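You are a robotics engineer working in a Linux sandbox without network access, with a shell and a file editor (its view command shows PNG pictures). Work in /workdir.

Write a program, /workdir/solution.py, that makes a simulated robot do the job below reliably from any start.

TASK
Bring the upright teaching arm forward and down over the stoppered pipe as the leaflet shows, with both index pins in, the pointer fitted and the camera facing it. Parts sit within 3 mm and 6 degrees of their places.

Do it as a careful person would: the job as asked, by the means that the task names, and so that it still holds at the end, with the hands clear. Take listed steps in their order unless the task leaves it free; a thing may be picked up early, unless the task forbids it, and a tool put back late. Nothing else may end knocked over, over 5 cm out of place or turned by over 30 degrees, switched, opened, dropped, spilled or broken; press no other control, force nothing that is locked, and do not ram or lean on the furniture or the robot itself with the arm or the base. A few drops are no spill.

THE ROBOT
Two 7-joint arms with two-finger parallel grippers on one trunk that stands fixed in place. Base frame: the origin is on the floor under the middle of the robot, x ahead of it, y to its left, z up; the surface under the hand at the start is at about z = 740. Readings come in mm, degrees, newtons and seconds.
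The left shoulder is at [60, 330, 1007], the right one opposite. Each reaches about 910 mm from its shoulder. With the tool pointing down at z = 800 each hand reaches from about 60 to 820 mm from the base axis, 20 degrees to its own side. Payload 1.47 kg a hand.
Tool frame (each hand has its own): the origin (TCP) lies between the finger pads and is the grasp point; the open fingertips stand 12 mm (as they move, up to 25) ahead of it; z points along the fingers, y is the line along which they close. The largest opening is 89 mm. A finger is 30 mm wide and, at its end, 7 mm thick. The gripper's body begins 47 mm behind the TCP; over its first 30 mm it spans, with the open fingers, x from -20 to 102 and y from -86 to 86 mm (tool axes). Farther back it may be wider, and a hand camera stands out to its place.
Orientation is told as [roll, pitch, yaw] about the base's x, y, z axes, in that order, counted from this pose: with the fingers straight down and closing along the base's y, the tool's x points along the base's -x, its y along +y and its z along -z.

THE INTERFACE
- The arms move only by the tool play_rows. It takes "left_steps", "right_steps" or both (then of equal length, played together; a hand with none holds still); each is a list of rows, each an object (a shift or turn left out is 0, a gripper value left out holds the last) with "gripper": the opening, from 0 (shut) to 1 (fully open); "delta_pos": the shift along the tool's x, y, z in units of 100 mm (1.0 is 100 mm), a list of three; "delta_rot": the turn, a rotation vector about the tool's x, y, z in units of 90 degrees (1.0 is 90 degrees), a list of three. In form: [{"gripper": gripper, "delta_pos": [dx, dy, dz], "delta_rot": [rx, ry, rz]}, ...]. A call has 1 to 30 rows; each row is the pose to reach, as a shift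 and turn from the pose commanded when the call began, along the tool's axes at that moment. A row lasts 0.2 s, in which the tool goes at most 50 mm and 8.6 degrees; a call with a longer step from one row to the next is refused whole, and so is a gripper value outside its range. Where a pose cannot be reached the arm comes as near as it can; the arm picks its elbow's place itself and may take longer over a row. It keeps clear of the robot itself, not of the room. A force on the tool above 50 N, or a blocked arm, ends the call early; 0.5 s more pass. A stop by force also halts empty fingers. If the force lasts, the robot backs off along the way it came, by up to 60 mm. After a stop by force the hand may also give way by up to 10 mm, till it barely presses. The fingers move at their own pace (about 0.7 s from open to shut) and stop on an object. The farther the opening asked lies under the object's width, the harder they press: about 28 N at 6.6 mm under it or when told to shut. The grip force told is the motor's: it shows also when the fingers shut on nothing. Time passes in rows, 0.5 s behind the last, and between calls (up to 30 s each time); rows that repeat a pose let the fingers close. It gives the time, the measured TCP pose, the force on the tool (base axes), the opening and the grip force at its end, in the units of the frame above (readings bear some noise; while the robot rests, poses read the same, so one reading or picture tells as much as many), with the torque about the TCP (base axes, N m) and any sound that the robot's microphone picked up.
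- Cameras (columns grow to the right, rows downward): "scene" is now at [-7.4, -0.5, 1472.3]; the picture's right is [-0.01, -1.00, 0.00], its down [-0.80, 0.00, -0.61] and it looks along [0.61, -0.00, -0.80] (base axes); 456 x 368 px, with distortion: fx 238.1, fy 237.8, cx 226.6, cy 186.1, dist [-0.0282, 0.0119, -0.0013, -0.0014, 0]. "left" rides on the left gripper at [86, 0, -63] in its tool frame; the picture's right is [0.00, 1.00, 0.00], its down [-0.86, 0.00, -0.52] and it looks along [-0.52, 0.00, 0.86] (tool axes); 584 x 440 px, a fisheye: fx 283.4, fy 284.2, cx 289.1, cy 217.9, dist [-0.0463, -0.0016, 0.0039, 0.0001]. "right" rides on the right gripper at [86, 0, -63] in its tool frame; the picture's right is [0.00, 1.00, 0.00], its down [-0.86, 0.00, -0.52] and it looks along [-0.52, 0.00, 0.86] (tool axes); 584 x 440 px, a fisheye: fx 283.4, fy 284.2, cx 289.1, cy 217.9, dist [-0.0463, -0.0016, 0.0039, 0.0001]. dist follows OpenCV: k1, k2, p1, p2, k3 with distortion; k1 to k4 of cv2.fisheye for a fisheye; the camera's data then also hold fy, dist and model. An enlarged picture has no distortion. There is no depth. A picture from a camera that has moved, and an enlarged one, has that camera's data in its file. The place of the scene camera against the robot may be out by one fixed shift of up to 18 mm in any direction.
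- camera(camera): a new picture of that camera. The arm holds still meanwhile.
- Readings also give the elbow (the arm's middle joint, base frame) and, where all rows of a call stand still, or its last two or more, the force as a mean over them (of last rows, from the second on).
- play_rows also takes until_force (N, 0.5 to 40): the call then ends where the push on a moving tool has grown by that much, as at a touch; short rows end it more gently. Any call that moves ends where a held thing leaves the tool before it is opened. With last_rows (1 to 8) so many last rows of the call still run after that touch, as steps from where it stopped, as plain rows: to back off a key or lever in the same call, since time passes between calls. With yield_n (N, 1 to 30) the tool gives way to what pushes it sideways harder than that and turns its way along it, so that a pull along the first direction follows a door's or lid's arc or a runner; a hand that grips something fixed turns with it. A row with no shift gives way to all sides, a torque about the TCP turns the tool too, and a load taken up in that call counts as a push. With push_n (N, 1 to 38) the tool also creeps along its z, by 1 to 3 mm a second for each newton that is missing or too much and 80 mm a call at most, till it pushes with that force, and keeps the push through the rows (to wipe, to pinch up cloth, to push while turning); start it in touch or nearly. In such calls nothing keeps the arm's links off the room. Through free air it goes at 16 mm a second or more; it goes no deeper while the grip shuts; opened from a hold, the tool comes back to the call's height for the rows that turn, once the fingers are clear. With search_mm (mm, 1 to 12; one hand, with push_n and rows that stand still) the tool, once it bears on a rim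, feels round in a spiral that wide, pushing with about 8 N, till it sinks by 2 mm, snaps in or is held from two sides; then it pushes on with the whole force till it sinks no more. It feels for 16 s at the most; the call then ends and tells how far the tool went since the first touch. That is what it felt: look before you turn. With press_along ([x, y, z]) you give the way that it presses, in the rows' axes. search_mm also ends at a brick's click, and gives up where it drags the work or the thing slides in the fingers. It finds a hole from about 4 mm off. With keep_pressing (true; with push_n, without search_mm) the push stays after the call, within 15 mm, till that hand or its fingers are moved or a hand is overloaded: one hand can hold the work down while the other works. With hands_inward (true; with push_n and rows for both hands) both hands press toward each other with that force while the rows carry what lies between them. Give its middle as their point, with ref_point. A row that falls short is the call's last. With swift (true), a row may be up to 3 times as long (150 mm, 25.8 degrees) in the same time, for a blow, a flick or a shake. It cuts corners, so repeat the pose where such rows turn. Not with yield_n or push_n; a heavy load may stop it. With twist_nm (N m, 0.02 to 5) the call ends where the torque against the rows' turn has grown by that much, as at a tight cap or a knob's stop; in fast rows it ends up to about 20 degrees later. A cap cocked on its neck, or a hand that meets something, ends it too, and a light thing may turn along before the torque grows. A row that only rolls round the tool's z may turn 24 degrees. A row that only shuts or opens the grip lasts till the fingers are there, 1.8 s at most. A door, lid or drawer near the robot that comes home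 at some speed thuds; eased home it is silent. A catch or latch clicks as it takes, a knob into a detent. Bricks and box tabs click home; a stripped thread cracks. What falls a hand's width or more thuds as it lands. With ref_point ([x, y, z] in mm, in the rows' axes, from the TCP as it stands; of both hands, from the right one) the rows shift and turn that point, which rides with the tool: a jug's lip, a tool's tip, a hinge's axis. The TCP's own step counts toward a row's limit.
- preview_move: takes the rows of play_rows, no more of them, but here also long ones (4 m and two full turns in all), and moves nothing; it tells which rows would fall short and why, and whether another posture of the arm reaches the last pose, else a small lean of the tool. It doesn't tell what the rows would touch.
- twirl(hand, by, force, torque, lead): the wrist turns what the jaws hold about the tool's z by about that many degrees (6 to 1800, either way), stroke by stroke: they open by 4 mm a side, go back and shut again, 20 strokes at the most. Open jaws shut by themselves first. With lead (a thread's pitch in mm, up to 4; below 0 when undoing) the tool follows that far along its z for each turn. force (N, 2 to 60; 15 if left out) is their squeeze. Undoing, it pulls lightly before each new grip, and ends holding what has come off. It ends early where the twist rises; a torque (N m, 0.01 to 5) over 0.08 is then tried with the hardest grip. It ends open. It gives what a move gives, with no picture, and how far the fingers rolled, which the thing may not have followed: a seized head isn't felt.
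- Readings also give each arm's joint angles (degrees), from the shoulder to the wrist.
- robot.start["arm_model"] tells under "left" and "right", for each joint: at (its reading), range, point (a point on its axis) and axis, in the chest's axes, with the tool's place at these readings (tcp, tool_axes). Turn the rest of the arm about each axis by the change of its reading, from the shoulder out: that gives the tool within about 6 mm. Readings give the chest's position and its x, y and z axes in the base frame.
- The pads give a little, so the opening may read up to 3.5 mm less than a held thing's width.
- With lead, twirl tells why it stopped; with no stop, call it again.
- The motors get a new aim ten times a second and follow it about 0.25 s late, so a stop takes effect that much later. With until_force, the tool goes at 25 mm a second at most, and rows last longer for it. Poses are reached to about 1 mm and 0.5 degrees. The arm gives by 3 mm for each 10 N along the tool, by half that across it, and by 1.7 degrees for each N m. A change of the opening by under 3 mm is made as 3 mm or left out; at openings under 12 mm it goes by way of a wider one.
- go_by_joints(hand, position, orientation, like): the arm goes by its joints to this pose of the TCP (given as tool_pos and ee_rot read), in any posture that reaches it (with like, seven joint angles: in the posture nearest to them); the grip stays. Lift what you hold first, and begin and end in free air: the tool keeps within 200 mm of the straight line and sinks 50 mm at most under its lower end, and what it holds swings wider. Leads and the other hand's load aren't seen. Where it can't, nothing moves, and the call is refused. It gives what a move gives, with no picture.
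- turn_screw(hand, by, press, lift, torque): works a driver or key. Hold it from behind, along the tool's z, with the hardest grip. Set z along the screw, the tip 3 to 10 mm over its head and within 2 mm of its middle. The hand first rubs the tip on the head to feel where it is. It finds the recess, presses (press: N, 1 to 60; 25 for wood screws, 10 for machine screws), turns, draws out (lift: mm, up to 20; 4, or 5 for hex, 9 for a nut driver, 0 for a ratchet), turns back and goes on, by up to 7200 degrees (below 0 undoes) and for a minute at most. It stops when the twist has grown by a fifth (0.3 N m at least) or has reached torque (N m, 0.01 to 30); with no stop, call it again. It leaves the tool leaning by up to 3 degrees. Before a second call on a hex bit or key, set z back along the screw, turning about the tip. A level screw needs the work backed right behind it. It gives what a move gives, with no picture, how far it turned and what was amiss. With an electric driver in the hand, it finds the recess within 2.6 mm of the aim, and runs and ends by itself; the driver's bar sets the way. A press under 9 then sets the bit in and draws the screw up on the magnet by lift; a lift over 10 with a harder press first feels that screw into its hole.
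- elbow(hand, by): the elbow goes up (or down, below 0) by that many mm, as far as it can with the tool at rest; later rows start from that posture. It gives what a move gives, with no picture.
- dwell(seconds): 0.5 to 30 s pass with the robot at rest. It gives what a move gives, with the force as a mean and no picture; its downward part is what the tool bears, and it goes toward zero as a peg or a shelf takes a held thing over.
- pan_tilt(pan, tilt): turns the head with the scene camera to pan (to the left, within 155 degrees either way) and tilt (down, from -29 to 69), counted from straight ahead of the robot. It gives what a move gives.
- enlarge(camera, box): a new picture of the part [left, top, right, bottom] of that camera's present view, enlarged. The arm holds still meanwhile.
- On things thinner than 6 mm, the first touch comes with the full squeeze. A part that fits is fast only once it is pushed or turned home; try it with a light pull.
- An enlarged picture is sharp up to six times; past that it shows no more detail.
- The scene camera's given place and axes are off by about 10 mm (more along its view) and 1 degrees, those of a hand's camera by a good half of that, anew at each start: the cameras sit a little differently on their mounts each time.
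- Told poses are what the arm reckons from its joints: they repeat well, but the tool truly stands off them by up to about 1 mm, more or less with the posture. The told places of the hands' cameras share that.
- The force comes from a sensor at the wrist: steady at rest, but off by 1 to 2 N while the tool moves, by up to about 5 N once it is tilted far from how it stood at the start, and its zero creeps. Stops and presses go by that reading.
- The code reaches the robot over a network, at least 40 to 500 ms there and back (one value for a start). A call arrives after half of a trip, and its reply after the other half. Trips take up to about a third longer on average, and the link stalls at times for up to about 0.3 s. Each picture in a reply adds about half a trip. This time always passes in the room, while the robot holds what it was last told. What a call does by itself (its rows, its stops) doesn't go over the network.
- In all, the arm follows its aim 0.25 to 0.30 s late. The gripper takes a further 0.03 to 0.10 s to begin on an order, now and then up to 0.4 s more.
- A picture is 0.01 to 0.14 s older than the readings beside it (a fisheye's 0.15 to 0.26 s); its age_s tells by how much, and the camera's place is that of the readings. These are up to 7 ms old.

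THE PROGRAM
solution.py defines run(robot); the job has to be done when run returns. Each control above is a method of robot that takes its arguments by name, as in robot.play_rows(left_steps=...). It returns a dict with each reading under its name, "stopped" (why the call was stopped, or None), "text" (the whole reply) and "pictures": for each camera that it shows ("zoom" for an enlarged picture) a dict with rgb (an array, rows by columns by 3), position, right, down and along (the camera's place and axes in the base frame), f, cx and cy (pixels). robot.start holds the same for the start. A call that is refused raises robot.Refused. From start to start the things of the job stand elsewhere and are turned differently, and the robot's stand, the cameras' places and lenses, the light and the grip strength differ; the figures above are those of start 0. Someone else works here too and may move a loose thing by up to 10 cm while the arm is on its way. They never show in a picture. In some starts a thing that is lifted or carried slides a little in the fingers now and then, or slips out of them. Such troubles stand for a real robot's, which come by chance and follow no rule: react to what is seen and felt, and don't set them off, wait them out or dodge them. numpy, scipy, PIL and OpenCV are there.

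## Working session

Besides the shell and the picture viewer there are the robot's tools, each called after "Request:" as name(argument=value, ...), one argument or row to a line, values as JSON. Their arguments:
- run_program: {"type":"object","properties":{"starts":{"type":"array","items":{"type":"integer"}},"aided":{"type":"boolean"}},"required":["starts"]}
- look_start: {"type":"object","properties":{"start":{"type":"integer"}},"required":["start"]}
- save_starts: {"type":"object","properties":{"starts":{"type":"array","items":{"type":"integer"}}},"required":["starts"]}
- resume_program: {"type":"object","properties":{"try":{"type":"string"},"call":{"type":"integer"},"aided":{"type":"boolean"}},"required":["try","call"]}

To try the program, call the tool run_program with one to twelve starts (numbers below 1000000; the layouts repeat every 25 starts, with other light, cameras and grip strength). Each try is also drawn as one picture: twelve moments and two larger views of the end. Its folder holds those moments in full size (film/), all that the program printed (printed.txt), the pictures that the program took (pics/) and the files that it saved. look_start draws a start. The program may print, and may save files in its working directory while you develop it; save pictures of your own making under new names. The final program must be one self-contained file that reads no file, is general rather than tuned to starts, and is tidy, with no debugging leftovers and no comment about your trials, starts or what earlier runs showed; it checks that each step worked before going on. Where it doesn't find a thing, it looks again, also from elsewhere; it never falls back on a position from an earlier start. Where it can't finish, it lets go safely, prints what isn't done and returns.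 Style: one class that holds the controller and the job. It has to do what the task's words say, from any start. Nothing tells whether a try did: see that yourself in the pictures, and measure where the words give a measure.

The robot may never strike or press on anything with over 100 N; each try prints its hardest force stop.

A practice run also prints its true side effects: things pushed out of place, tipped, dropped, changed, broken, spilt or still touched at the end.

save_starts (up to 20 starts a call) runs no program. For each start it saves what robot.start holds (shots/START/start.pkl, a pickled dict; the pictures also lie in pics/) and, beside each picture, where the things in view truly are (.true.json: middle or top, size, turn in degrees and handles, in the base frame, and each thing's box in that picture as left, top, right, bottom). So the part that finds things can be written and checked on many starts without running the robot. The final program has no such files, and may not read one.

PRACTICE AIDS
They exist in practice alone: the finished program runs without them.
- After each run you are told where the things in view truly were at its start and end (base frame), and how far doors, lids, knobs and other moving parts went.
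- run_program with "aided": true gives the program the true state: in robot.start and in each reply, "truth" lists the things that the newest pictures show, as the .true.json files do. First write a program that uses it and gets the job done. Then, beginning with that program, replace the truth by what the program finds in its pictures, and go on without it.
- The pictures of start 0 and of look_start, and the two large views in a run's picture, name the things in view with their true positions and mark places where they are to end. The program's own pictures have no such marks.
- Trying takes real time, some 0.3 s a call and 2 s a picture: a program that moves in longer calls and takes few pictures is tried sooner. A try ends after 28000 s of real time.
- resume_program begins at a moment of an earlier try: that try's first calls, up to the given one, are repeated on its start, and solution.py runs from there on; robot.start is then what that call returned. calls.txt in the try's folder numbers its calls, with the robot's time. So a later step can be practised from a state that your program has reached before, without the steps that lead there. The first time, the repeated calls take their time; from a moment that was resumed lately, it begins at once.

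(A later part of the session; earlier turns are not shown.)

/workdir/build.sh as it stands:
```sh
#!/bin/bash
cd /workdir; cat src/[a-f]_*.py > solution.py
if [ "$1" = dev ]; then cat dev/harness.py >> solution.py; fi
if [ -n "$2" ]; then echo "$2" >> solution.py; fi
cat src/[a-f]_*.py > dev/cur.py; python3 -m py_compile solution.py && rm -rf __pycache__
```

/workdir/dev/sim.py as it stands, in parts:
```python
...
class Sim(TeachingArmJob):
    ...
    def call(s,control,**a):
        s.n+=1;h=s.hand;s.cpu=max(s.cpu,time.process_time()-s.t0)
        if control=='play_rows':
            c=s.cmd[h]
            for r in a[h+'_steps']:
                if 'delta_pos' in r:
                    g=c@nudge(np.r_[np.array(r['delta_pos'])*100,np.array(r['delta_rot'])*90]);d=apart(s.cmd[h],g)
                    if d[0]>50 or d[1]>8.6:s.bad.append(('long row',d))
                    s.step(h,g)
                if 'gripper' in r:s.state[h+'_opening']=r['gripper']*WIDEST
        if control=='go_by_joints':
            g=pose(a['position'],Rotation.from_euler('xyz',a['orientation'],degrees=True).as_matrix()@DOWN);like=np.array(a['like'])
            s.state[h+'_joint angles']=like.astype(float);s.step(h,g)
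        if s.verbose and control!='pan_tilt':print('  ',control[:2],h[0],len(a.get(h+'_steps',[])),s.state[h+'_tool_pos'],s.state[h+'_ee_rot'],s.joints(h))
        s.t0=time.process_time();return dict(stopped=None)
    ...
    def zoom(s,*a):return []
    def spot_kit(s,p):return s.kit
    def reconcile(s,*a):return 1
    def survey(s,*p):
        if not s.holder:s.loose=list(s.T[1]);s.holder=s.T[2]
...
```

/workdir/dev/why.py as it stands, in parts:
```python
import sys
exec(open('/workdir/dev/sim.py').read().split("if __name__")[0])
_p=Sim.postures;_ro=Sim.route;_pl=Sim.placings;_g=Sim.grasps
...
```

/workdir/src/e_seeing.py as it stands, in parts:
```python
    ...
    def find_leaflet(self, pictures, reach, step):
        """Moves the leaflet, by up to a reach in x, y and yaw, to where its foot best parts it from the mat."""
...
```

```bash
cd /workdir && sed -n 270,530p src/f_job.py; cat dev/harness.py
```

```text
        Pins and pointer have tapered tips and are only pushed; the rest feel for the hole if they catch.
        """
        (kind, depth, _), seat = SEATS[name], self.line_up(name)
        out = seat[:3, 2]

        def gap():
            return self.in_hand(seat)[2, 3]

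        self.fitted[name] = pose((0, 0, short))
        try:
            self.shift(out * (short + (2.5 if kind == 'pointer' else 0.3) - gap()),
                       1.5 if depth < 40 else 2.5, until_force=6 if kind == 'pin' else 4)
            if gap() > 3.5 and kind not in ('pin', 'pointer'):
                self.drive([self.aim[self.hand]] * 4, push_n=6, search_mm=3,
                           press_along=(-self.held[:3, 2]).tolist())
            if gap() > short + (25 if kind == 'pointer' else 3.5):
                self.shift(out * (depth + 22 - gap()), 5)
                del self.fitted[name]
                raise RuntimeError(f'the {name} did not go in')
            self.fitted[name], self.held = pose((0, 0, gap()), spin_of(self.in_hand(seat))), None
        finally:
            if self.held is None:
                self.set_fingers(PARTS[kind]['width'] + 9)
                self.shift(out * 20, 8)
                self.shift(out * 30)

    def inspect(self, name):
        """Looks how a part sits in its seat, if need be from other sides too.

        Gives the seat as seen, or None if the part is not there.
        """
        (kind, depth, _), sign = SEATS[name], 1 if self.hand == 'left' else -1
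        seat, expected = seat_of(name, self.kit, self.angles), self.fitted[name]
        middle = middle_of(kind, seat @ expected)
        spread = (0.5, 0.5, 3, 3, 3, 20) if kind == 'pin' else (0.6, 0.6, 2, 1.2, 1.2, 4 * (kind == 'camera'))
        guesses = [expected] + [pose((0, 0, gap), spin_of(expected)) for gap in range(0, min(depth, 25), 5)]
        for view in (None, (10 * sign, 50, 200), (45 * sign, 35, 200)):
            if view and not self.look_from(apply(inv(self.kit), middle), *view):
                continue
            pictures, frame = self.zoom((middle, 110)), seat @ pose((0, 0, depth - 6))
            found = best_fit((self.refine(pictures, [(kind, seat @ guess, frame, spread)], KIT_PLAY, but=[name])
                              for guess in guesses), 0.7)
            if found.shares[0] > 0.5:
                seen = seat_of(name, found.kit, found.angles)
                self.fitted[name], self.angles = inv(seen) @ found.places[0], found.angles
                return seen
        print(f'The {name} is not in its seat.')
        del self.fitted[name]
        return None

    def return_to(self, name, grips, openings):
        """Brings a hand to behind a part that is not home, for the handiest of some poses against its seat.

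        Gives that pose.
        """
        kind, seat = SEATS[name][0], seat_of(name, self.kit, self.angles)
        behind = seat @ pose(misfit(kind, self.fitted[name]) + 45 * Z)
        for hand in (self.hand, HANDS[self.hand == 'left']):
            bodies, options = self.obstacles(hand, name), []
            for grip in grips:
                room = min(self.leeway([seat @ grip], opening, bodies) for opening in openings)
                if room > 3:
                    options.append((8 * max(14 - room, 0) + apart(self.aim[hand], behind @ grip)[1] / 5, grip))
            points = self.hull(max(*openings, self.state[hand + '_opening']))
            for _, grip in sorted(options, key=lambda option: option[0])[:12]:
                route = self.route(hand, self.joints(hand), [behind @ grip, seat @ grip], points, self.obstacles(hand))
                if route:
                    self.use(hand)
                    self.travel(route)
                    return grip
        raise RuntimeError(f'the {name} cannot be reached in its seat')

    def press(self, name):
        """Pushes a pin home with the side of the shut fingers, rising so as to lift its drooping knob."""
        side = pose((0, -18, 71), np.c_[Z, X, Y])
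        grip = self.return_to(name, [pose(axes=turn(Z, spin)) @ side for spin in range(0, 360, 10)], [0])
        seat = self.inspect(name)
        if seat is not None:
            out, home, gap = seat[:3, 2], seat @ grip, self.fitted[name][2, 3] + 4
            self.set_fingers(0)
            self.slide(pose((out - 0.4 * Z) * gap) @ home, 6, until_force=6)
            self.slide(pose(-out) @ home, 1.5, until_force=5)
            self.fitted[name] = pose(axes=spin_of(self.fitted[name]))
            self.shift(out * 45, 8)
            self.set_fingers(35)

    def reseat(self, name):
        """Takes hold of a part that is not home, from behind, and feeds it in."""
        kind, depth, _ = SEATS[name]
        width, (along, inset) = PARTS[kind]['width'], PARTS[kind]['grip']
        grips = [pose((0, 0, fingertip(width) + along - inset), turn(Z, spin) @ DOWN) @ pose((aside, 0, 0))
                 for aside, spin in product((0, 6), range(90, 450, 180 if kind == 'camera' else 10))]
        grip = self.return_to(name, grips, (width + 8, width + 18))
        self.set_fingers(width + 18)
        seat = self.inspect(name)
        if seat is None:
            return
        off = self.fitted[name]
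        entered = off[2, 3] < depth - 3
        place = seat @ pose(misfit(kind, off) * (Z if entered else 1))
        self.take(name, place @ grip, width + 18, place)
        del self.fitted[name]
        if not entered:
            self.shift(seat[:3, 2] * 20, 5)
        self.feed(name)

    def install(self, name):
        """Fits a part, from wherever it is now, and sees that it is home."""
        for tolerance in (1.8, 1.8, 2.3, 2.8, 2.8):
            if name not in self.fitted:
                self.feed(name, self.bring(name))
            if self.inspect(name) is not None:
                off = self.fitted[name]
                x, y, gap = misfit(SEATS[name][0], off)
                if gap < tolerance and np.hypot(x, y) < 3 and angle_between(off[:3, 2], Z) < 3 + tolerance:
                    return
                (self.press if SEATS[name][0] == 'pin' else self.reseat)(name)
        raise RuntimeError(f'the {name} does not stay in its seat')

    # ------------------------------------------------------------------- setting the kit's joints

    def measure(self):
        """Reads the kit's joint angles from the front, searching if they are not as expected."""
        self.use('right')
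        self.look_from((0, -90, 135), 0, 80, 230)
        spots = [(frame[:3, 3], 120) for frame in link_frames(self.kit, self.angles)]
        pictures, expected = [self.snap()] + self.zoom(*spots), self.angles
        changes = [step * sign * axis for step in range(6, 80, 7) for sign in (-1, 1) for axis in EYE]
        for guess in expected + np.array([(0, 0, 0), (2, 2, 0), *changes]):
            if (guess > -12).all() and (guess < (57, 97, 97)).all():
                self.angles = guess
                _, self.angles, _, shares = self.refine(
                    pictures, kit_spread=(1, 1, 1, 0.1, 0.1, 0.1, 3, 3, 5), reaches=(8, 5, 3, 1.5, 0.8))
                if shares[1:].min() > 0.4:
                    return
        self.angles = expected
        raise RuntimeError("the teaching arm's joints could not be read")

    def aims(self):
        """The angles to set now; the arm gives a little as the pins and the pointer go in."""
        return ANGLES - SETTLING * ('pointer' not in self.fitted)

    def swing(self, joint):
        """Takes a link by its sides and turns it to the leaflet's angle."""
        self.use('right')
        hand, aims = self.hand, self.aims()
        wanted = np.where(np.arange(3) <= joint, aims + self.lead * EYE[joint], self.angles)
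        # Always ending the same way round makes the lag repeat; a pinned joint has little play for that.
        run_up = np.where(EYE[joint], ANGLES - ((3, 3, 4) if 'shoulder pin' in self.fitted else 5), wanted)
        stages = np.vstack([np.linspace(self.angles, run_up, int(abs(run_up - self.angles).max() / 2.5) + 2),
                            np.linspace(run_up, wanted, 3)[1:]])
        depth, radii, width = ((-3, (75,), 40), (32, (64, 58), 31.5), (0, (17,), 24))[joint]
        opening, options = width + 16, []
        checks = [(a, self.obstacles(hand, angles=a)) for a in np.linspace(self.angles, wanted, 3)]
        for radius, roll, tilt in product(radii, (0, 180), (0, -10, 10, -20, 20)):
            grip = pose((depth, 0, radius), turn(X, roll) @ turn(Y, tilt - 90) @ DOWN) @ pose((0, 0, -17))
            room = min(self.leeway([link_frames(self.kit, a)[joint] @ grip @ pose((0, 0, d)) for d in (0, -50)],
                                   opening, bodies) for a, bodies in checks)
            if room > 3:
                options.append((abs(tilt) + 4 * max(12 - room, 0) + roll / 20, grip))
        for _, grip in sorted(options, key=lambda option: option[0]):
            arc = [link_frames(self.kit, a)[joint] @ grip for a in stages]
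            hover, away = arc[0] @ pose((0, 0, -60)), arc[-1] @ pose((0, 0, -95))
            route = self.route(hand, self.joints(hand), [hover, *arc[::3], arc[-1], away],
                               self.hull(max(opening, self.opening())), checks[0][1])
            if route:
                break
        else:
            raise RuntimeError(f'the {JOINTS[joint]} is out of reach')
        self.travel(route, opening)
        if self.slide(arc[0], 5, until_force=6) or not self.close_on(width):
            self.set_fingers(opening)
            self.slide(hover)
            self.measure()
            raise RuntimeError(f'the fingers missed the {JOINTS[joint]}')
        stopped = self.drive(arc[1:] + arc[-1:] * 2, until_force=15)
        self.angles = stages[np.argmin([apart(t, self.tool(hand))[1] for t in arc])] if stopped else wanted
        self.set_fingers(width + 6)
        self.set_fingers(opening)
        self.shift(self.aim[hand][:3, 2] * -95)
        self.measure()
        if not stopped:
            self.lead[joint] = np.clip(self.lead[joint] + 0.9 * (aims - self.angles)[joint], -2, 2)

    def flaw(self, angles):
        """How far these angles, or the pointer's ends with them, are from the aims: 1 is as far as will do."""
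        ends, aimed = (apply(link_frames(self.kit, a)[2], [(0, 0, -30), (0, 0, 70)]) for a in (angles, self.aims()))
        return max(*abs(angles - self.aims()) / (0.8, 1, 1.8), *norm(ends - aimed, axis=1) / (1.8, 2.6))

    def true_up(self):
        """Corrects the joint that matters most, till the arm stands as the leaflet says."""
        self.measure()
        for leniency in (1, 1, 1, 1, 1.2, 1.2, 1.5, 1.5, 2):
            if self.flaw(self.angles) < leniency:
                return
            gains = [self.flaw(np.where(axis, self.aims(), self.angles)) for axis in EYE]
            far = np.flatnonzero(abs(self.angles - self.aims()) > 1.8)
            self.swing(far[0] if len(far) else np.argmin(gains))
        raise RuntimeError("the teaching arm's joints do not stay at their angles")

    # ------------------------------------------------------------------------------- the job

    def prepare(self):
        for hand in HANDS:
            self.hand = hand
            self.go_by_joints(PARKED[hand], EASY_JOINTS)
        self.hand = None
        self.find_kit()
        self.calibrate()

    def persist(self, step, *arguments):
        """Does a step, trying again from what is then seen if it goes wrong."""
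        for _ in range(5):
            try:
                return step(*arguments)
            except self.troubles as trouble:
                print(f'Trying again: {trouble}.')
        return step(*arguments)

    def steps(self):
        """The name, the method and the arguments of each step, in the leaflet's order."""
        steps = [('finding the kit', self.prepare)]
        steps += [(name, self.install, name) for name in ('pipe', 'stopper')]
        steps += [(name, self.swing, joint) for joint, name in enumerate(JOINTS)]
        steps += [('joint angles', self.true_up)]
        steps += [(name, self.install, name) for name in ('shoulder pin', 'elbow pin')]
        steps += [('joint angles', self.true_up), ('pointer', self.install, 'pointer')]
        steps += [('joint angles', self.true_up), ('camera', self.install, 'camera')]
        return steps

    def work(self):
        steps = self.steps()
        try:
            while steps:
                self.persist(*steps[0][1:])
                steps.pop(0)
            print('The teaching arm is set up.')
        except self.troubles as trouble:
            print(f'Giving up: {trouble}. Not done: {", ".join(step[0] for step in steps)}.')
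        self.stand_back()

    def stand_back(self):
        """Puts down what is still held and takes the hand clear."""
        try:
            if self.held is not None:
                self.put_down()
            self.park()
        except self.troubles as trouble:
            print(f'The hand could not be taken clear: {trouble}.')


def run(robot):
    TeachingArmJob(robot).work()


# ======================= dev harness (not part of the final program) =======================
import pickle, time, traceback, sys
np.set_printoptions(precision=1, suppress=True, linewidth=200)
LOG = open('log.txt', 'w')
def log(*a): print(*a, file=LOG, flush=True)
_print = print
def print(*a, **k):
    _print(*a, **k)
    if 'file' not in k: _print('>>>', *a, file=LOG, flush=True)
def six(t): return np.r_[t[:3, 3], Rotation.from_matrix(t[:3, :3]).as_rotvec(degrees=True)]
def rpy(t): return Rotation.from_matrix(t[:3, :3] @ DOWN).as_euler('xyz', degrees=True)
def slim(p): return {k: v for k, v in p.items() if k not in ('soft', 'masks')}
import warnings; warnings.filterwarnings('ignore', message='Gimbal')
class Dev(TeachingArmJob):
    n = 0; pics = []; fits = []; truth = {}; states = {}
    def call(self, control, **a):
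        try: r = super().call(control, **a); self.n += 1
        except self.robot.Refused as e: log('  REFUSED', control, str(a)[:200], e); self.n += 1; raise
        if r.get('truth'): self.truth = r['truth']
        h = self.hand
        if control in ('play_rows', 'go_by_joints') and h:
            rows = a.get(h + '_steps', [])
            extra = [l for l in r['text'].split('\n') if l and not l.startswith(('t:', 'left_', 'right_', 'chest', 'head', 'stop', 'truth')) and 'joints allow' not in l]
            log('  #%d t%.0f' % (self.n, r['t']), control[:2], h[0], len(rows), {k: v for k, v in a.items() if k in ('until_force', 'push_n')} or '',
                self.tool(h)[:3, 3], rpy(self.tool(h)).round(), 'F', np.array(r[h + '_force']), 'op', r[h + '_opening'],
                'J', self.joints(h).round().astype(int).tolist(), ('dJ%.0f' % abs(self.joints(h) - a['like']).max() if 'like' in a else ''), (r['stopped'] or '')[:150], ' '.join(extra)[:200])
        return r
    def develop(self, camera, shot):
        p = super().develop(camera, shot); p['n'] = self.n; p['truth'] = self.truth
        if camera != 'scene': p['tool'] = self.tool(camera); p['opening'] = self.state[camera + '_opening']
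        self.pics.append(p); return p
    def tr(self, word):
        return [(t['centre'], t.get('yaw'), t.get('tilt')) for t in self.truth if word in t['name']]
    def tang(self): return [t['now'] for w in JOINTS for t in self.truth if t['name'].endswith(w) and 'now' in t]
    def refine(self, pictures, things=(), kit_spread=(0,) * 9, reaches=(5, 3, 1.5, 0.8), but=()):
        out = super().refine(pictures, things, kit_spread, reaches, but)
        who = next(f.name for f in traceback.extract_stack()[-2::-1] if f.name not in ('fit', '<genexpr>', 'best_fit'))
        self.fits.append(dict(who=who, pics=[p['n'] for p in pictures], things=things, kit_spread=kit_spread, reaches=reaches, but=but, out=tuple(out), kit=self.kit, angles=self.angles, fitted=dict(self.fitted)))
        log('  fit%d' % (len(self.fits) - 1), who, [p['n'] for p in pictures], *([t[0], six(inv(t[2]) @ p @ inv(t[1]) @ t[2])] for t, p in zip(things, out[2])),
            *(('kit', six(inv(self.kit) @ out[0])[:3], out[1]) if any(kit_spread) else ()), 'share', np.array(out[3]) * 100,
            *(('TRUE', self.tang()) if who == 'measure' else ()))
        return out
    def calibrate(self):
        log('rough kit', six(self.kit), 'leaflet', six(self.leaflet_place))
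        super().calibrate()
        with np.printoptions(precision=2): log('kit', six(self.kit), 'mounts', *(six(self.eye[h] @ inv(self.told_eye[h])) for h in HANDS))
        for s, k, p in self.loose: log('  loose %.2f' % s, k, middle_of(k, p), p[:3, 2])
    def examine(self, kind, place):
        r = super().examine(kind, place)
        log('  examine', kind, None if r is None else (apply(r, (0, 0, max(c[:, 2].max() for c, _ in PARTS[kind]['shapes']) / 2)), r[:3, 2], r[:3, 1]), 'TRUE', self.tr(kind if kind != 'pipe' else 'practice'))
        return r
    def inspect(self, name):
        r = super().inspect(name); log('  inspect', name, None if r is None else (misfit(SEATS[name][0], self.fitted[name]), self.fitted[name][:2, 2] * 57.3), 'TRUE', self.tr(SEATS[name][0] if name != 'pipe' else 'practice'), self.tang()); return r
    def plan_pick(self, name, place):
        t0 = time.time(); r = super().plan_pick(name, place); log('  pick', name, r and r[:3], '%.1fs' % (time.time() - t0)); return r
    def persist(self, step, *a):
        log('STEP', step.__name__, *a, 'call', self.n)
        self.states[self.n] = pickle.loads(pickle.dumps({k: v for k, v in self.__dict__.items() if k not in ('robot', 'troubles', 'state', 'lens', 'steps')}))
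        self.states[self.n]['state'] = {k: v for k, v in self.state.items() if k not in ('pictures', 'text')}
        return super().persist(step, *a)
RESUME = None
def make(robot):
    if not RESUME: return Dev(robot)
    import glob
    d = pickle.load(open(glob.glob('/workdir/runs/%s*/dev.pkl' % RESUME[0])[0], 'rb')); st = d['states'][RESUME[1]]
    job = Dev.__new__(Dev); job.__dict__.update(st); job.robot = robot; job.troubles = (RuntimeError, robot.Refused)
    job.fitted = job.fitted if isinstance(job.fitted, dict) else {n: pose() for n in job.fitted}
    job.state.update(robot.start); job.lens = d.get('lens') or {h: next(p for n, p in d['pics'].items() if p['camera'] == h and p.get('model') == 'fisheye') for h in HANDS}
    job.n = RESUME[1]; k = sorted(d['states']).index(RESUME[1]) + d.get('first', 0) if len(RESUME) < 3 else RESUME[2]
    job.first = k; steps = job.steps()[k:]; job.steps = lambda: steps
    return job
def run(robot):
    job = make(robot); t0 = time.time()
    try:
        job.work()
    except Exception:
        log(traceback.format_exc()); _print(traceback.format_exc()[-900:])
    finally:
        _print('real %.0fs, robot %.0fs, %d calls' % (time.time() - t0, job.state['t'], job.n))
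        pickle.dump(dict(pics={p['n']: slim(p) for p in job.pics}, fits=job.fits, states=job.states, eye=job.eye, told_eye=job.told_eye, kit=job.kit, first=getattr(job, 'first', 0), lens={h: slim(p) for h, p in job.lens.items()}), open('dev.pkl', 'wb'))
```

```bash
cd /workdir && cat src/c_vision.py && python3 - <<'X'
s=open('dev/sim.py').read()
s=s.replace("    def spot_kit(s,p):return s.kit\n","    def spot_kit(s,p):return s.kit\n    def find_leaflet(s,*a):pass\n")
s=s.replace("control!='pan_tilt'","control not in ('pan_tilt','dwell')")
open('dev/sim.py','w').write(s)
X
export OMP_NUM_THREADS=1; time python3 dev/sim.py 0
```

```text
# ---------------------------------------------------------------------------------- pictures

# How the logarithms of red, green and blue step up at the edge of a shape of each colour.
TINTS = {'dark': (0, -1, 0), 'yellow': (1, 0, -1), 'red': (1, -1, 0), 'warm': (1, -1, 0),
         'lime': (0, 1, -1), 'blue': (-1, 0, 1), 'cyan': (-1, 1, 0)}

# The kit's pose, its angles and some things' places, as fitted to pictures; then, for each thing,
# for the kit's base and for its links, the share of its outline that lies on edges.
Fit = namedtuple('Fit', 'kit angles places shares')


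def best_fit(fits, enough):
    """The first fit in which the first thing has a share that is enough, or else the best one."""
    best = None
    for fit in fits:
        if best is None or fit.shares[0] > best.shares[0]:
            best = fit
        if best.shares[0] > enough:
            break
    return best


def told_pose(shot):
    return pose(shot['position'], np.transpose([shot['right'], shot['down'], shot['along']]))


def project(picture, points, eye=None):
    """Pixels of points in the base frame."""
    eye = picture['eye'] if eye is None else eye
    x, y, z = ((np.atleast_2d(points) - eye[:3, 3]) @ eye[:3, :3]).T
    if picture.get('model') == 'fisheye':
        off = np.hypot(x, y) + 1e-9
        angle = np.minimum(np.arctan2(off, z), 1.5)
        scale = angle * np.polyval([*picture['dist'][::-1], 1], angle ** 2) / off
    else:
        scale = 1 / np.maximum(z, 1e-3)
    return np.c_[picture['f'] * x * scale + picture['cx'],
                 picture.get('fy', picture['f']) * y * scale + picture['cy']]


def on_level(picture, pixels, height):
    """Where the rays of these pixels meet a level; far away if they don't."""
    flat = (np.atleast_2d(pixels) - (picture['cx'], picture['cy'])) / (
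        picture['f'], picture.get('fy', picture['f']))
    rays = np.c_[flat, np.ones(len(flat))]
    if picture.get('model') == 'fisheye':
        angle = off = norm(flat, axis=1) + 1e-9
        for _ in range(6):
            angle = off / np.polyval([*picture['dist'][::-1], 1], angle ** 2)
        rays = np.c_[flat * (np.sin(angle) / off)[:, None], np.cos(angle)]
    rays = rays @ picture['eye'][:3, :3].T
    origin = picture['eye'][:3, 3]
    return origin + rays * (abs(origin[2] - height) / np.maximum(-rays[:, 2:], 1e-3))


def in_view(picture, pixels):
    rows, columns = picture['rgb'].shape[:2]
    inside = within(pixels, ((4, 4), (columns - 5, rows - 5)))
    if picture.get('model') == 'fisheye':
        inside &= norm(pixels - (picture['cx'], picture['cy']), axis=1) < 0.92 * picture['f']
    return inside


def colour_masks(picture):
    """Which pixels have the colours of the parts and of the bench's mat."""
    if 'masks' not in picture:
        soft = cv2.GaussianBlur(picture['soft'], (0, 0), 0.5 if 'model' in picture else 1.5)
        red, green, blue = np.log(soft + 10).transpose(2, 0, 1)
        warm, sunny = red - green, green - blue
        masks = dict(yellow=(sunny > 0.75) & (warm > 0.05), lime=(sunny > 0.6) & (warm < -0.08),
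                     red=(warm > 0.6) & (sunny < 0.6), blue=(sunny < -0.17) & (warm < -0.12),
                     cyan=(warm < -0.3) & (abs(sunny + 0.03) < 0.14))
        plain = ~np.any(list(masks.values()), axis=0)
        masks['mat'] = plain & (sunny - warm > 0.17) & (warm < 0)
        level = np.median(green[masks['mat']]) if masks['mat'].mean() > 0.02 else 4.6
        masks['dark'] = plain & (level - green > 0.15) & (
            sunny - warm < 0.1 + 0.15 * (level - green))
        picture['masks'] = masks
    return picture['masks']


def blobs(mask):
    """Centre, area and pixels of each larger patch of a mask."""
    count, labels, stats, centres = cv2.connectedComponentsWithStats(mask.astype(np.uint8))
    return [(centres[k], stats[k, 4], labels == k) for k in range(1, count) if stats[k, 4] >= 15]


def likeness(picture, shapes, place, patch, valid):
    """How well a part at this place covers a patch of colour: 1 at best."""
    pixels = [project(picture, corners) for corners, _ in moved(place, shapes)]
    rows, columns = patch.shape
    left, top = np.clip(np.vstack(pixels).min(0) - 6, 0, (columns - 1, rows - 1)).astype(int)
    right, bottom = np.clip(np.vstack(pixels).max(0) + 7, 1, (columns, rows)).astype(int)
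    window = np.s_[top:bottom, left:right]
    label = np.zeros(patch[window].shape, np.uint8)
    facing = (picture['eye'][:3, 3] - place[:3, 3]) @ place[:3, 1] > 20
    for corners, (_, colour) in zip(pixels, shapes):
        if colour != 'cyan' or facing:
            hull = cv2.convexHull(np.clip((corners - (left, top)) * 8, -2e4, 2e4).astype(np.int32))
            cv2.fillConvexPoly(label, hull, {'plain': 1, 'cyan': 3}.get(colour, 2), shift=3)
    masks, seen = colour_masks(picture), valid[window]
    body, steel, lenses = label >= 2, (label == 1) & seen, (label == 3) & seen
    shared = np.count_nonzero(body & patch[window])
    score = shared / (np.count_nonzero(body & seen) + 0.5 * np.count_nonzero(body & ~seen)
                      + np.count_nonzero(patch) - shared)
    slack = 0.02 * np.count_nonzero(body) + 1
    bare = np.count_nonzero(steel & masks['mat'][window])
    score *= 1 - 0.4 * (bare + 0.3 * slack) / (np.count_nonzero(steel) + slack)
    cyan = masks['cyan'][window] & patch[window]
    return score * (1 - 0.3 * np.count_nonzero(cyan ^ lenses) / (np.count_nonzero(cyan | lenses) + slack))


def outline(picture, eye, shapes, bodies):
    """Marks along the visible outlines of shapes, each as a blend of two of their corners."""
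    origin, marks, offset = eye[:3, 3], [], 0
    for index, (corners, colour) in enumerate(shapes):
        rays = corners - origin
        ahead = unit(rays.mean(0))
        if colour and (rays @ ahead).min() > 5:
            right = unit(np.cross(eye[:3, 1], ahead))
            flat = np.c_[rays @ right, rays @ np.cross(ahead, right)] / (rays @ ahead)[:, None]
            first = cv2.convexHull((flat * 1000).astype(np.float32), returnPoints=False).ravel()
            second = np.roll(first, -1)
            run = np.r_[0, np.cumsum(norm(flat[second] - flat[first], axis=1))] * picture['f']
            along = np.arange(3.5, run[-1], max(7, run[-1] / 200))
            side = np.searchsorted(run, along) - 1
            marks.append(np.c_[first[side] + offset, second[side] + offset, np.full(len(side), index),
                               (along - run[side]) / (run[side + 1] - run[side])])
        offset += len(corners)
    marks = np.vstack(marks + [np.zeros((0, 4))])
    (first, second, shape), blend = marks[:, :3].astype(int).T, marks[:, 3:]
    corners = np.vstack([corners for corners, _ in shapes])
    edge = corners[second] - corners[first]
    points = corners[first] + blend * edge
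    pixels = project(picture, points, eye)
    tangent = project(picture, points + 1e-3 * edge, eye) - pixels
    keep = in_view(picture, pixels)
    for index, body in enumerate(bodies + picture['fingers']):
        test = keep & (shape != index)
        if body and test.any():
            keep[test] = ~hidden(origin, points[test], body)
    found = dict(first=first, second=second, blend=blend, shape=shape, pixel=pixels,
                 normal=tangent[:, ::-1] * (1, -1) / (norm(tangent, axis=1)[:, None] + 1e-12),
                 size=norm(points - origin, axis=1) / picture['f'])
    return {key: values[keep] for key, values in found.items()}


def find_edges(picture, marks, shapes, reach):
    """For each mark, the pixel of the best edge within reach across it, and whether there is one."""
    limit = np.maximum(reach / marks['size'], 1.5)[:, None]
    half = int(limit.max() * 2 + 8)
    steps = np.arange(-half, half + 1) / 2
    normal, profile = marks['normal'], 0
    for aside in (-1.5, 0, 1.5):
        start = marks['pixel'] + aside * normal[:, ::-1] * (1, -1)
        at = (start[:, None] + steps[:, None] * normal[:, None]).astype(np.float32)
        profile = profile + cv2.remap(picture['soft'], at, None, cv2.INTER_LINEAR,
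                                      borderMode=cv2.BORDER_REPLICATE) / 3
    rise, steps = np.log((profile[:, :-6] + 12) / (profile[:, 6:] + 12)), steps[3:-3]
    tints = np.array([TINTS.get(shapes[index][1], (0, 0, 0)) for index in marks['shape']])
    contrast = np.where(tints.any(1)[:, None], np.einsum('nsc,nc->ns', rise, tints), abs(rise).max(2))
    peaks = (contrast >= np.roll(contrast, 1, 1)) & (contrast >= np.roll(contrast, -1, 1))
    merit = np.where(peaks & (abs(steps) <= limit), contrast * np.exp(-0.7 * (steps / limit) ** 2), -1)
    best = np.arange(len(merit)), merit.argmax(1)
    change = (profile[:, :-6] - profile[:, 6:])[best]
    slope = np.maximum(np.einsum('nsc,nc->ns', profile[:, 2:-4] - profile[:, 4:-2], change), 0)
    shift = steps[best[1]]
    for _ in range(3):
        weight = (slope ** 2 + 1e-6) * np.exp(-(steps - shift[:, None]) ** 2 / 8)
        shift = weight @ steps / weight.sum(1)
    return marks['pixel'] + shift[:, None] * normal, (merit[best] > 0) & (contrast[best] > 0.13)


def fit_outlines(pictures, build, spread, reaches, eye_of=lambda x, picture: picture['eye'], x=None):
    """Finds the x, expected within spread of zero, for which build(x) lies on the pictures' edges.

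    Gives x and, for each shape, how many of its marks lie on an edge and how many it has.
    """
    spread = np.array(spread, float)
    free = np.flatnonzero(spread)
    x = np.zeros(len(spread)) if x is None else x.copy()
    hits = shape = np.zeros(0, int)
    shapes = build(x)
    for reach in reaches:
        shapes = build(x)
        bodies = [solid(corners) for corners, _ in shapes]
        views = [(picture, outline(picture, eye_of(x, picture), shapes, bodies)) for picture in pictures]
        views = [(picture, marks) for picture, marks in views if len(marks['size'])]
        if not views:
            return x, np.zeros(len(shapes)), np.zeros(len(shapes))
        for picture, marks in views:
            marks['edge'], marks['found'] = find_edges(picture, marks, shapes, reach)

        def misses(x):
            corners, out = np.vstack([corners for corners, _ in build(x)]), []
            for picture, m in views:
                points = corners[m['first']] * (1 - m['blend']) + corners[m['second']] * m['blend']
                off = project(picture, points, eye_of(x, picture)) - m['edge']
                out.append((off * m['normal']).sum(1) * m['size'])
            return np.concatenate(out)

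        found, size, shape = (np.concatenate([marks[key] for _, marks in views])
                              for key in ('found', 'size', 'shape'))
        miss, step = misses(x), np.zeros(len(free))
        slopes = np.array([(misses(x + probe) - miss) / 0.01 for probe in np.eye(len(x))[free] * 0.01]).T
        for _ in range(12):
            outlying = (miss + slopes @ step) / np.maximum(max(reach / 4, 0.3), size / 2)
            weight = found / (1 + outlying ** 2) ** 2 / np.maximum(size, 0.15) ** 2 / 5
            step = -np.linalg.solve(slopes.T @ (weight[:, None] * slopes) + np.diag(spread[free] ** -2),
                                    slopes.T @ (weight * miss) + x[free] / spread[free] ** 2)
        x[free] += step
        hits = found & (abs(miss + slopes @ step) < np.maximum(0.5, 0.8 * size))
    return x, np.bincount(shape, hits, len(shapes)), np.bincount(shape, minlength=len(shapes))


0/0 13s cpu2 n264 pipe:l0 stop:l-7t shou:l0 elbo:l0 short12.5 poin:r0 came:r40 down came:r-20 down came:r0 | OK 
1/0 10s cpu1 n251 pipe:l0 stop:l0 shou:l0 elbo:l0 short12.5 poin:r0 came:r-20 down came:r0 | OK 
2/0 10s cpu1 n246 pipe:l0 stop:l7 shou:l0 elbo:l0 short12.5 poin:r0 came:r-20 down came:r0 | OK 
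3/0 8s cpu1 n229 pipe:l0 stop:l7 shou:l0 elbo:l0at short17 poin:r0 came:r0 | OK 
4/0 11s cpu2 n265 pipe:l0 stop:l0 shou:l0 elbo:l0 short12.5 poin:r0 came:r0 down came:r-20 down came:r0 | OK 
5/0 9s cpu1 n228 pipe:l0 stop:l-7 shou:l0 elbo:l0 short12.5 poin:r0 came:r7 | OK 
6/0 9s cpu1 n262 pipe:l0 stop:l0 shou:l0 elbo:l0 short12.5 poin:r0 came:r0 down came:r-20 down came:r0 | OK 
7/0 10s cpu1 n241 pipe:l0 stop:l7 shou:l0 elbo:l0 short12.5 poin:r0 came:r-20at down came:r0 | OK 
8/0 10s cpu1 n248 pipe:l0 stop:l0 shou:l0 elbo:l0 short12.5 poin:r0 came:r-20 down came:r0 | OK 
9/0 12s cpu2 n264 pipe:l0 stop:l-7 shou:l0 elbo:l0 short12.5 poin:r0 came:r0 down came:r40 down came:r0 | OK 
10/0 9s cpu1 n250 pipe:l0 stop:l0 shou:l0 elbo:l0 short12.5 poin:r0 came:r-20 down came:r0 | OK 
11/0 8s cpu1 n238 pipe:l0 stop:l0 shou:l0at elbo:l0 short12.5 poin:r0 came:r0 | OK 
real	1m1.937s
user	1m59.299s
sys	0m0.263s
```

```bash
cd /workdir && ./build.sh dev && export OMP_NUM_THREADS=1 && time python3 dev/sim.py 1 2 3 | cut -c1-260
```

```text
0/1 12s cpu2 n266 pipe:l0 stop:l-7 shou:l0 elbo:l0 short12.5 poin:r0 came:r0 down came:r-20 down came:r0 | OK 
1/1 10s cpu1 n254 pipe:l0 stop:l0 shou:l0 elbo:l0 short12.5 poin:r0 came:r-20 down came:r0 | OK 
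2/1 12s cpu2 n242 pipe:l0 stop:l0at shou:l0 elbo:l0 short12.5 poin:r0 came:r40 down came:r0 | OK 
3/1 8s cpu1 n233 pipe:l0 stop:l7 shou:l0 elbo:l0 short12.5 poin:r0 came:r0 | OK 
4/1 12s cpu2 n266 pipe:l0 stop:l0 shou:l0 elbo:l0 short12.5 poin:r0 came:r0 down came:r-20 down came:r0 | OK 
5/1 10s cpu2 n245 pipe:l0 stop:l7 shou:l0at down shou:l0 elbo:l0 short12.5 poin:r0 came:r-7 | OK 
6/1 8s cpu1 n249 pipe:l0 stop:l0 shou:l0 elbo:l0 short12.5 poin:r0 came:r40 down came:r0 | OK 
7/1 9s cpu1 n238 pipe:l7 stop:l7 shou:l0 elbo:l0 short12.5 poin:r0 came:r40 down came:r0 | OK 
8/1 8s cpu1 n247 pipe:l0 stop:l0 shou:l0 elbo:l0 short12.5 poin:r0 came:r-20 down came:r0 | OK 
9/1 9s cpu1 n248 pipe:l0 stop:l-7 shou:l0 elbo:l0 short12.5 poin:r0 came:r-20 down came:r0 | OK 
10/1 10s cpu2 n259 pipe:l0 stop:l0 shou:l0 elbo:l0 short12.5 poin:r0 came:l40 down came:r0 | OK 
11/1 7s cpu1 n239 pipe:l0 stop:l0 shou:l0t elbo:l0 short12.5 poin:r0 came:r0 | OK 
0/2 9s cpu1 n259 pipe:l0 stop:l0 shou:l0 elbo:l0 short12.5 poin:r0 came:l-20 down came:r0 | OK 
1/2 10s cpu1 n247 pipe:l0 stop:l0 shou:l0 elbo:l0 short12.5 poin:r0 came:r-20 down came:r0 | OK 
2/2 10s cpu2 n245 pipe:l0 stop:l-7 shou:l0 elbo:l0 short12.5 poin:r0 came:r40 down came:r0 | OK 
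3/2 8s cpu1 n230 pipe:l0 stop:l7 shou:l0 elbo:l0 short12.5 poin:r0 came:r0 | OK 
4/2 9s cpu1 n249 pipe:l-15 stop:l0 shou:l0 elbo:l0 short12.5 poin:r0 came:r-20 down came:r0 | OK 
5/2 8s cpu1 n239 pipe:l0 stop:l7 shou:l0 elbo:l0 short12.5 poin:r0 came:r0 down came:r0 | OK 
6/2 9s cpu1 n248 pipe:l0 stop:l0 shou:l0 elbo:l0 short12.5 poin:r0 came:r40 down came:r0 | OK 
7/2 8s cpu1 n239 pipe:l0 stop:l7 shou:l0 elbo:l0 short12.5 poin:r0 came:r40 down came:r0 | OK 
8/2 9s cpu1 n242 pipe:l0 stop:l0 shou:l0 elbo:l0 short12.5 poin:r0 came:r40 down came:r0 | OK 
9/2 9s cpu1 n244 pipe:l0 stop:l7 shou:l0 elbo:l0 short12.5 poin:r0 came:r-20 down came:r0 | OK 
10/2 8s cpu1 n256 pipe:l0 stop:l0 shou:l0 elbo:l0 short12.5 poin:r0 came:l-20 down came:r0 | OK 
11/2 8s cpu1 n233 pipe:l7 stop:l0 shou:l0 elbo:l0 short12.5 poin:r0 came:r0 | OK 
0/3 11s cpu2 n266 pipe:l0 stop:l0 shou:l0at elbo:l0t short12.5 poin:r0 came:r0 down came:r-20 down came:r0 | OK 
1/3 9s cpu1 n247 pipe:l0 stop:l0 shou:l0 elbo:l0 short12.5 poin:r0 came:r-20 down came:r0 | OK 
2/3 8s cpu1 n241 pipe:l0 stop:l7 shou:l0 elbo:l0 short12.5 poin:r0 came:r40 down came:r0 | OK 
3/3 8s cpu1 n227 pipe:l7 stop:l7 shou:l0 elbo:l0 short12.5 poin:r0 came:r0 | OK 
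4/3 10s cpu2 n249 pipe:l0 stop:l0 shou:l0 elbo:l0 short12.5 poin:r0 came:r-20at down came:r0 | OK 
5/3 6s cpu1 n127 pipe:l0 stop:l7 shou:l0 elbow pin:none | Giving up: the pin lies out of reach. Not done: elbow pin, joint angles, pointer, joint angles, came 
6/3 9s cpu1 n253 pipe:l0 stop:l0 shou:l0 elbo:l0 short12.5 poin:r0 came:r-20 down came:r0 | OK 
7/3 8s cpu0 n236 pipe:l0 stop:l7 shou:l0 elbo:l0 short12.5 poin:r0 came:r40 down came:r0 | OK 
8/3 10s cpu1 n250 pipe:l0 stop:l0 shou:l0 elbo:l0 short12.5 poin:r0 came:r-20 down came:r0 | OK 
9/3 11s cpu2 n246 pipe:l0 stop:l-7 shou:l0at elbo:l0 short12.5 poin:r0 came:r-20at down came:r0 | OK 
10/3 8s cpu0 n251 pipe:l0 stop:l0 shou:l0 elbo:l0 short12.5 poin:r0 came:r-20 down came:r0 | OK 
11/3 7s cpu1 n236 pipe:l0 stop:l0 shou:l0 elbo:l0 short12.5 poin:r0 came:r0 | OK 
real	2m46.332s
user	5m28.055s
sys	0m0.413s
```

Request:
run_program(
  starts=[7,50,59,28,36],
  aided=true,
)

```text
start 7: the program ran to its end; ended at 204 s after 144 calls; force stops 0; side effects: none; picture: runs/027_start7/film.png
truly, at the start (base frame, mm): index pin middle [528.0, 136.0, 748.0], turned -59.0 degrees; index pin middle [483.0, -80.0, 748.0], turned -83.0 degrees; practice pipe middle [440.0, 121.0, 758.0], turned 102.0 degrees; pipe stopper middle [475.0, -27.0, 748.0], turned 42.0 degrees; mast camera middle [465.0, -205.0, 752.0], turned -68.0 degrees; teach pointer middle [543.0, -249.0, 797.0], turned -94.0 degrees; teaching wrist middle [627.0, 60.0, 1039.0], turned to -0.0 degrees (shut -10.0, open 95.0); teaching forearm middle [657.0, 60.0, 973.0], turned to -0.0 degrees (shut -10.0, open 95.0); teaching upper arm middle [628.0, 60.0, 896.0], turned to -0.0 degrees (shut -10.0, open 55.0); tool holder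 middle [576.0, -252.0, 754.0], turned -94.0 degrees
truly, at the end (base frame, mm): 
truly, parts that move: teaching wrist turns from -10 (shut) to 95 (open) degrees: -0 at the start, -0 to -0 on the way, -0 at the end; teaching forearm turns from -10 (shut) to 95 (open) degrees: -0 at the start, -0 to -0 on the way, -0 at the end; teaching upper arm turns from -10 (shut) to 55 (open) degrees: -0 at the start, -0 to -0 on the way, -0 at the end
Trying again: the stopper slipped out of the fingers.
Trying again: the fingers missed the stopper.
Trying again: the fingers missed the stopper.
Trying again: the fingers missed the stopper.
Trying again: the fingers missed the stopper.
Giving up: the fingers missed the stopper. Not done: stopper, upper arm, forearm, wrist, joint angles, shoulder pin, elbow pin, joint angles, pointer, joint angles, camera.
real 103s, robot 204s, 144 calls

start 50: the program ran to its end; ended at 656 s after 362 calls; force stops 0; side effects: none; picture: runs/027_start50/film.png
truly, at the start (base frame, mm): index pin middle [465.0, 4.0, 748.0], turned -79.0 degrees; index pin middle [504.0, -114.0, 748.0], turned -91.0 degrees; practice pipe middle [535.0, 235.0, 758.0], turned 150.0 degrees; pipe stopper middle [761.0, 150.0, 748.0], turned -145.0 degrees; mast camera middle [401.0, -145.0, 752.0], turned -157.0 degrees; teach pointer middle [659.0, -262.0, 797.0], turned -83.0 degrees; teaching wrist middle [627.0, 110.0, 1039.0], turned to -0.0 degrees (shut -10.0, open 95.0); teaching forearm middle [657.0, 110.0, 973.0], turned to -0.0 degrees (shut -10.0, open 95.0); teaching upper arm middle [628.0, 110.0, 896.0], turned to -0.0 degrees (shut -10.0, open 55.0)
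truly, at the end (base frame, mm): index pin middle [600.0, 90.0, 845.0], turned -90.0 degrees; index pin middle [634.0, 10.0, 895.0], turned -90.0 degrees; practice pipe middle [623.0, -55.0, 770.0], turned 165.0 degrees; pipe stopper middle [623.0, -55.0, 788.0], turned -145.0 degrees; mast camera middle [668.0, -105.0, 787.0], turned -89.0 degrees; teach pointer middle [623.0, -55.0, 852.0], turned -74.0 degrees
truly, parts that move: teaching wrist turns from -10 (shut) to 95 (open) degrees: -0 at the start, -0 to 69.8 on the way, 69.4 at the end; teaching forearm turns from -10 (shut) to 95 (open) degrees: -0 at the start, -0 to 71.6 on the way, 70.3 at the end; teaching upper arm turns from -10 (shut) to 55 (open) degrees: -0 at the start, -0 to 40.8 on the way, 40.3 at the end
The teaching arm is set up.
real 267s, robot 656s, 362 calls

start 59: the program ran to its end; ended at 615 s after 347 calls; force stops 0; side effects: none; picture: runs/027_start59/film.png
truly, at the start (base frame, mm): index pin middle [443.0, -36.0, 748.0], turned -111.0 degrees; index pin middle [460.0, 37.0, 748.0], turned -62.0 degrees; practice pipe middle [617.0, 221.0, 758.0], turned -75.0 degrees; pipe stopper middle [674.0, 174.0, 748.0], turned 9.0 degrees; mast camera middle [677.0, -274.0, 752.0], turned 43.0 degrees; teach pointer middle [524.0, -294.0, 797.0], turned -68.0 degrees; teaching wrist middle [627.0, 60.0, 1039.0], turned to -0.0 degrees (shut -10.0, open 95.0); teaching forearm middle [657.0, 60.0, 973.0], turned to -0.0 degrees (shut -10.0, open 95.0); teaching upper arm middle [628.0, 60.0, 896.0], turned to -0.0 degrees (shut -10.0, open 55.0); tool holder middle [555.0, -282.0, 754.0], turned -68.0 degrees
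truly, at the end (base frame, mm): index pin middle [634.0, -40.0, 895.0], turned -91.0 degrees; index pin middle [601.0, 40.0, 845.0], turned -90.0 degrees; practice pipe middle [624.0, -105.0, 770.0], turned -160.0 degrees; pipe stopper middle [624.0, -105.0, 788.0], turned 94.0 degrees; mast camera middle [668.0, -154.0, 787.0], turned -89.0 degrees; teach pointer middle [623.0, -105.0, 853.0], turned -64.0 degrees
truly, parts that move: teaching wrist turns from -10 (shut) to 95 (open) degrees: -0 at the start, -0 to 70.5 on the way, 70.4 at the end; teaching forearm turns from -10 (shut) to 95 (open) degrees: -0 at the start, -0 to 69.5 on the way, 69.5 at the end; teaching upper arm turns from -10 (shut) to 55 (open) degrees: -0 at the start, -0 to 40.5 on the way, 40.5 at the end
The teaching arm is set up.
real 249s, robot 615s, 347 calls

start 28: the program ran to its end; ended at 651 s after 338 calls; force stops 0; side effects: none; picture: runs/027_start28/film.png
truly, at the start (base frame, mm): index pin middle [459.0, 42.0, 748.0], turned -119.0 degrees; index pin middle [475.0, -83.0, 748.0], turned -70.0 degrees; practice pipe middle [370.0, 104.0, 758.0], turned 161.0 degrees; pipe stopper middle [594.0, 295.0, 748.0], turned 26.0 degrees; mast camera middle [409.0, -150.0, 775.0], turned -79.0 degrees; teach pointer middle [514.0, -317.0, 797.0], turned -65.0 degrees; teaching wrist middle [627.0, 60.0, 1039.0], turned to -0.0 degrees (shut -10.0, open 95.0); teaching forearm middle [657.0, 60.0, 973.0], turned to -0.0 degrees (shut -10.0, open 95.0); teaching upper arm middle [628.0, 60.0, 896.0], turned to -0.0 degrees (shut -10.0, open 55.0); tool holder middle [545.0, -303.0, 754.0], turned -65.0 degrees
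truly, at the end (base frame, mm): index pin middle [600.0, 41.0, 845.0], turned -90.0 degrees; index pin middle [634.0, -40.0, 895.0], turned -91.0 degrees; practice pipe middle [624.0, -104.0, 770.0], turned 162.0 degrees; pipe stopper middle [624.0, -104.0, 788.0], turned -64.0 degrees; mast camera middle [668.0, -154.0, 787.0], turned -90.0 degrees; teach pointer middle [623.0, -105.0, 852.0], turned -72.0 degrees
truly, parts that move: teaching wrist turns from -10 (shut) to 95 (open) degrees: -0 at the start, -0 to 69.9 on the way, 69.9 at the end; teaching forearm turns from -10 (shut) to 95 (open) degrees: -0 at the start, -0 to 71.8 on the way, 70 at the end; teaching upper arm turns from -10 (shut) to 55 (open) degrees: -0 at the start, -0 to 40.7 on the way, 40.5 at the end
The teaching arm is set up.
real 260s, robot 651s, 338 calls

start 36: the program ran to its end; ended at 149 s after 83 calls; force stops 0; side effects: none; picture: runs/027_start36/film.png
truly, at the start (base frame, mm): index pin middle [565.0, 244.0, 748.0], turned -76.0 degrees; index pin middle [475.0, 96.0, 748.0], turned -97.0 degrees; practice pipe middle [425.0, 275.0, 758.0], turned -34.0 degrees; pipe stopper middle [687.0, 410.0, 748.0], turned 34.0 degrees; mast camera middle [403.0, -139.0, 775.0], turned -131.0 degrees; teach pointer middle [561.0, -174.0, 797.0], turned -128.0 degrees; teaching wrist middle [627.0, 160.0, 1039.0], turned to -0.0 degrees (shut -10.0, open 95.0); teaching forearm middle [657.0, 160.0, 973.0], turned to -0.0 degrees (shut -10.0, open 95.0); teaching upper arm middle [628.0, 160.0, 896.0], turned to -0.0 degrees (shut -10.0, open 55.0); tool holder middle [587.0, -195.0, 754.0], turned -128.0 degrees
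truly, at the end (base frame, mm): index pin middle [565.0, 244.0, 748.0], turned -76.0 degrees; index pin middle [475.0, 96.0, 748.0], turned -97.0 degrees; practice pipe middle [526.0, 206.0, 758.0], turned -84.0 degrees; pipe stopper middle [687.0, 410.0, 748.0], turned 34.0 degrees; mast camera middle [403.0, -139.0, 775.0], turned -131.0 degrees; teach pointer middle [561.0, -174.0, 797.0], turned -128.0 degrees; teaching wrist middle [627.0, 160.0, 1039.0], turned to -0.0 degrees (shut -10.0, open 95.0); yellow hose plug middle [468.0, -509.0, 747.0], turned 90.0 degrees
truly, parts that move: teaching wrist turns from -10 (shut) to 95 (open) degrees: -0 at the start, -0 to -0 on the way, -0 at the end; teaching forearm turns from -10 (shut) to 95 (open) degrees: -0 at the start, -0 to -0 on the way, -0 at the end; teaching upper arm turns from -10 (shut) to 55 (open) degrees: -0 at the start, -0 to -0 on the way, -0 at the end
Trying again: the pipe slipped out of the fingers.
Trying again: the pipe lies out of reach.
Trying again: the pipe lies out of reach.
Trying again: the pipe lies out of reach.
Trying again: the pipe lies out of reach.
Giving up: the pipe lies out of reach. Not done: pipe, stopper, upper arm, forearm, wrist, joint angles, shoulder pin, elbow pin, joint angles, pointer, joint angles, camera.
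real 99s, robot 149s, 83 calls
```

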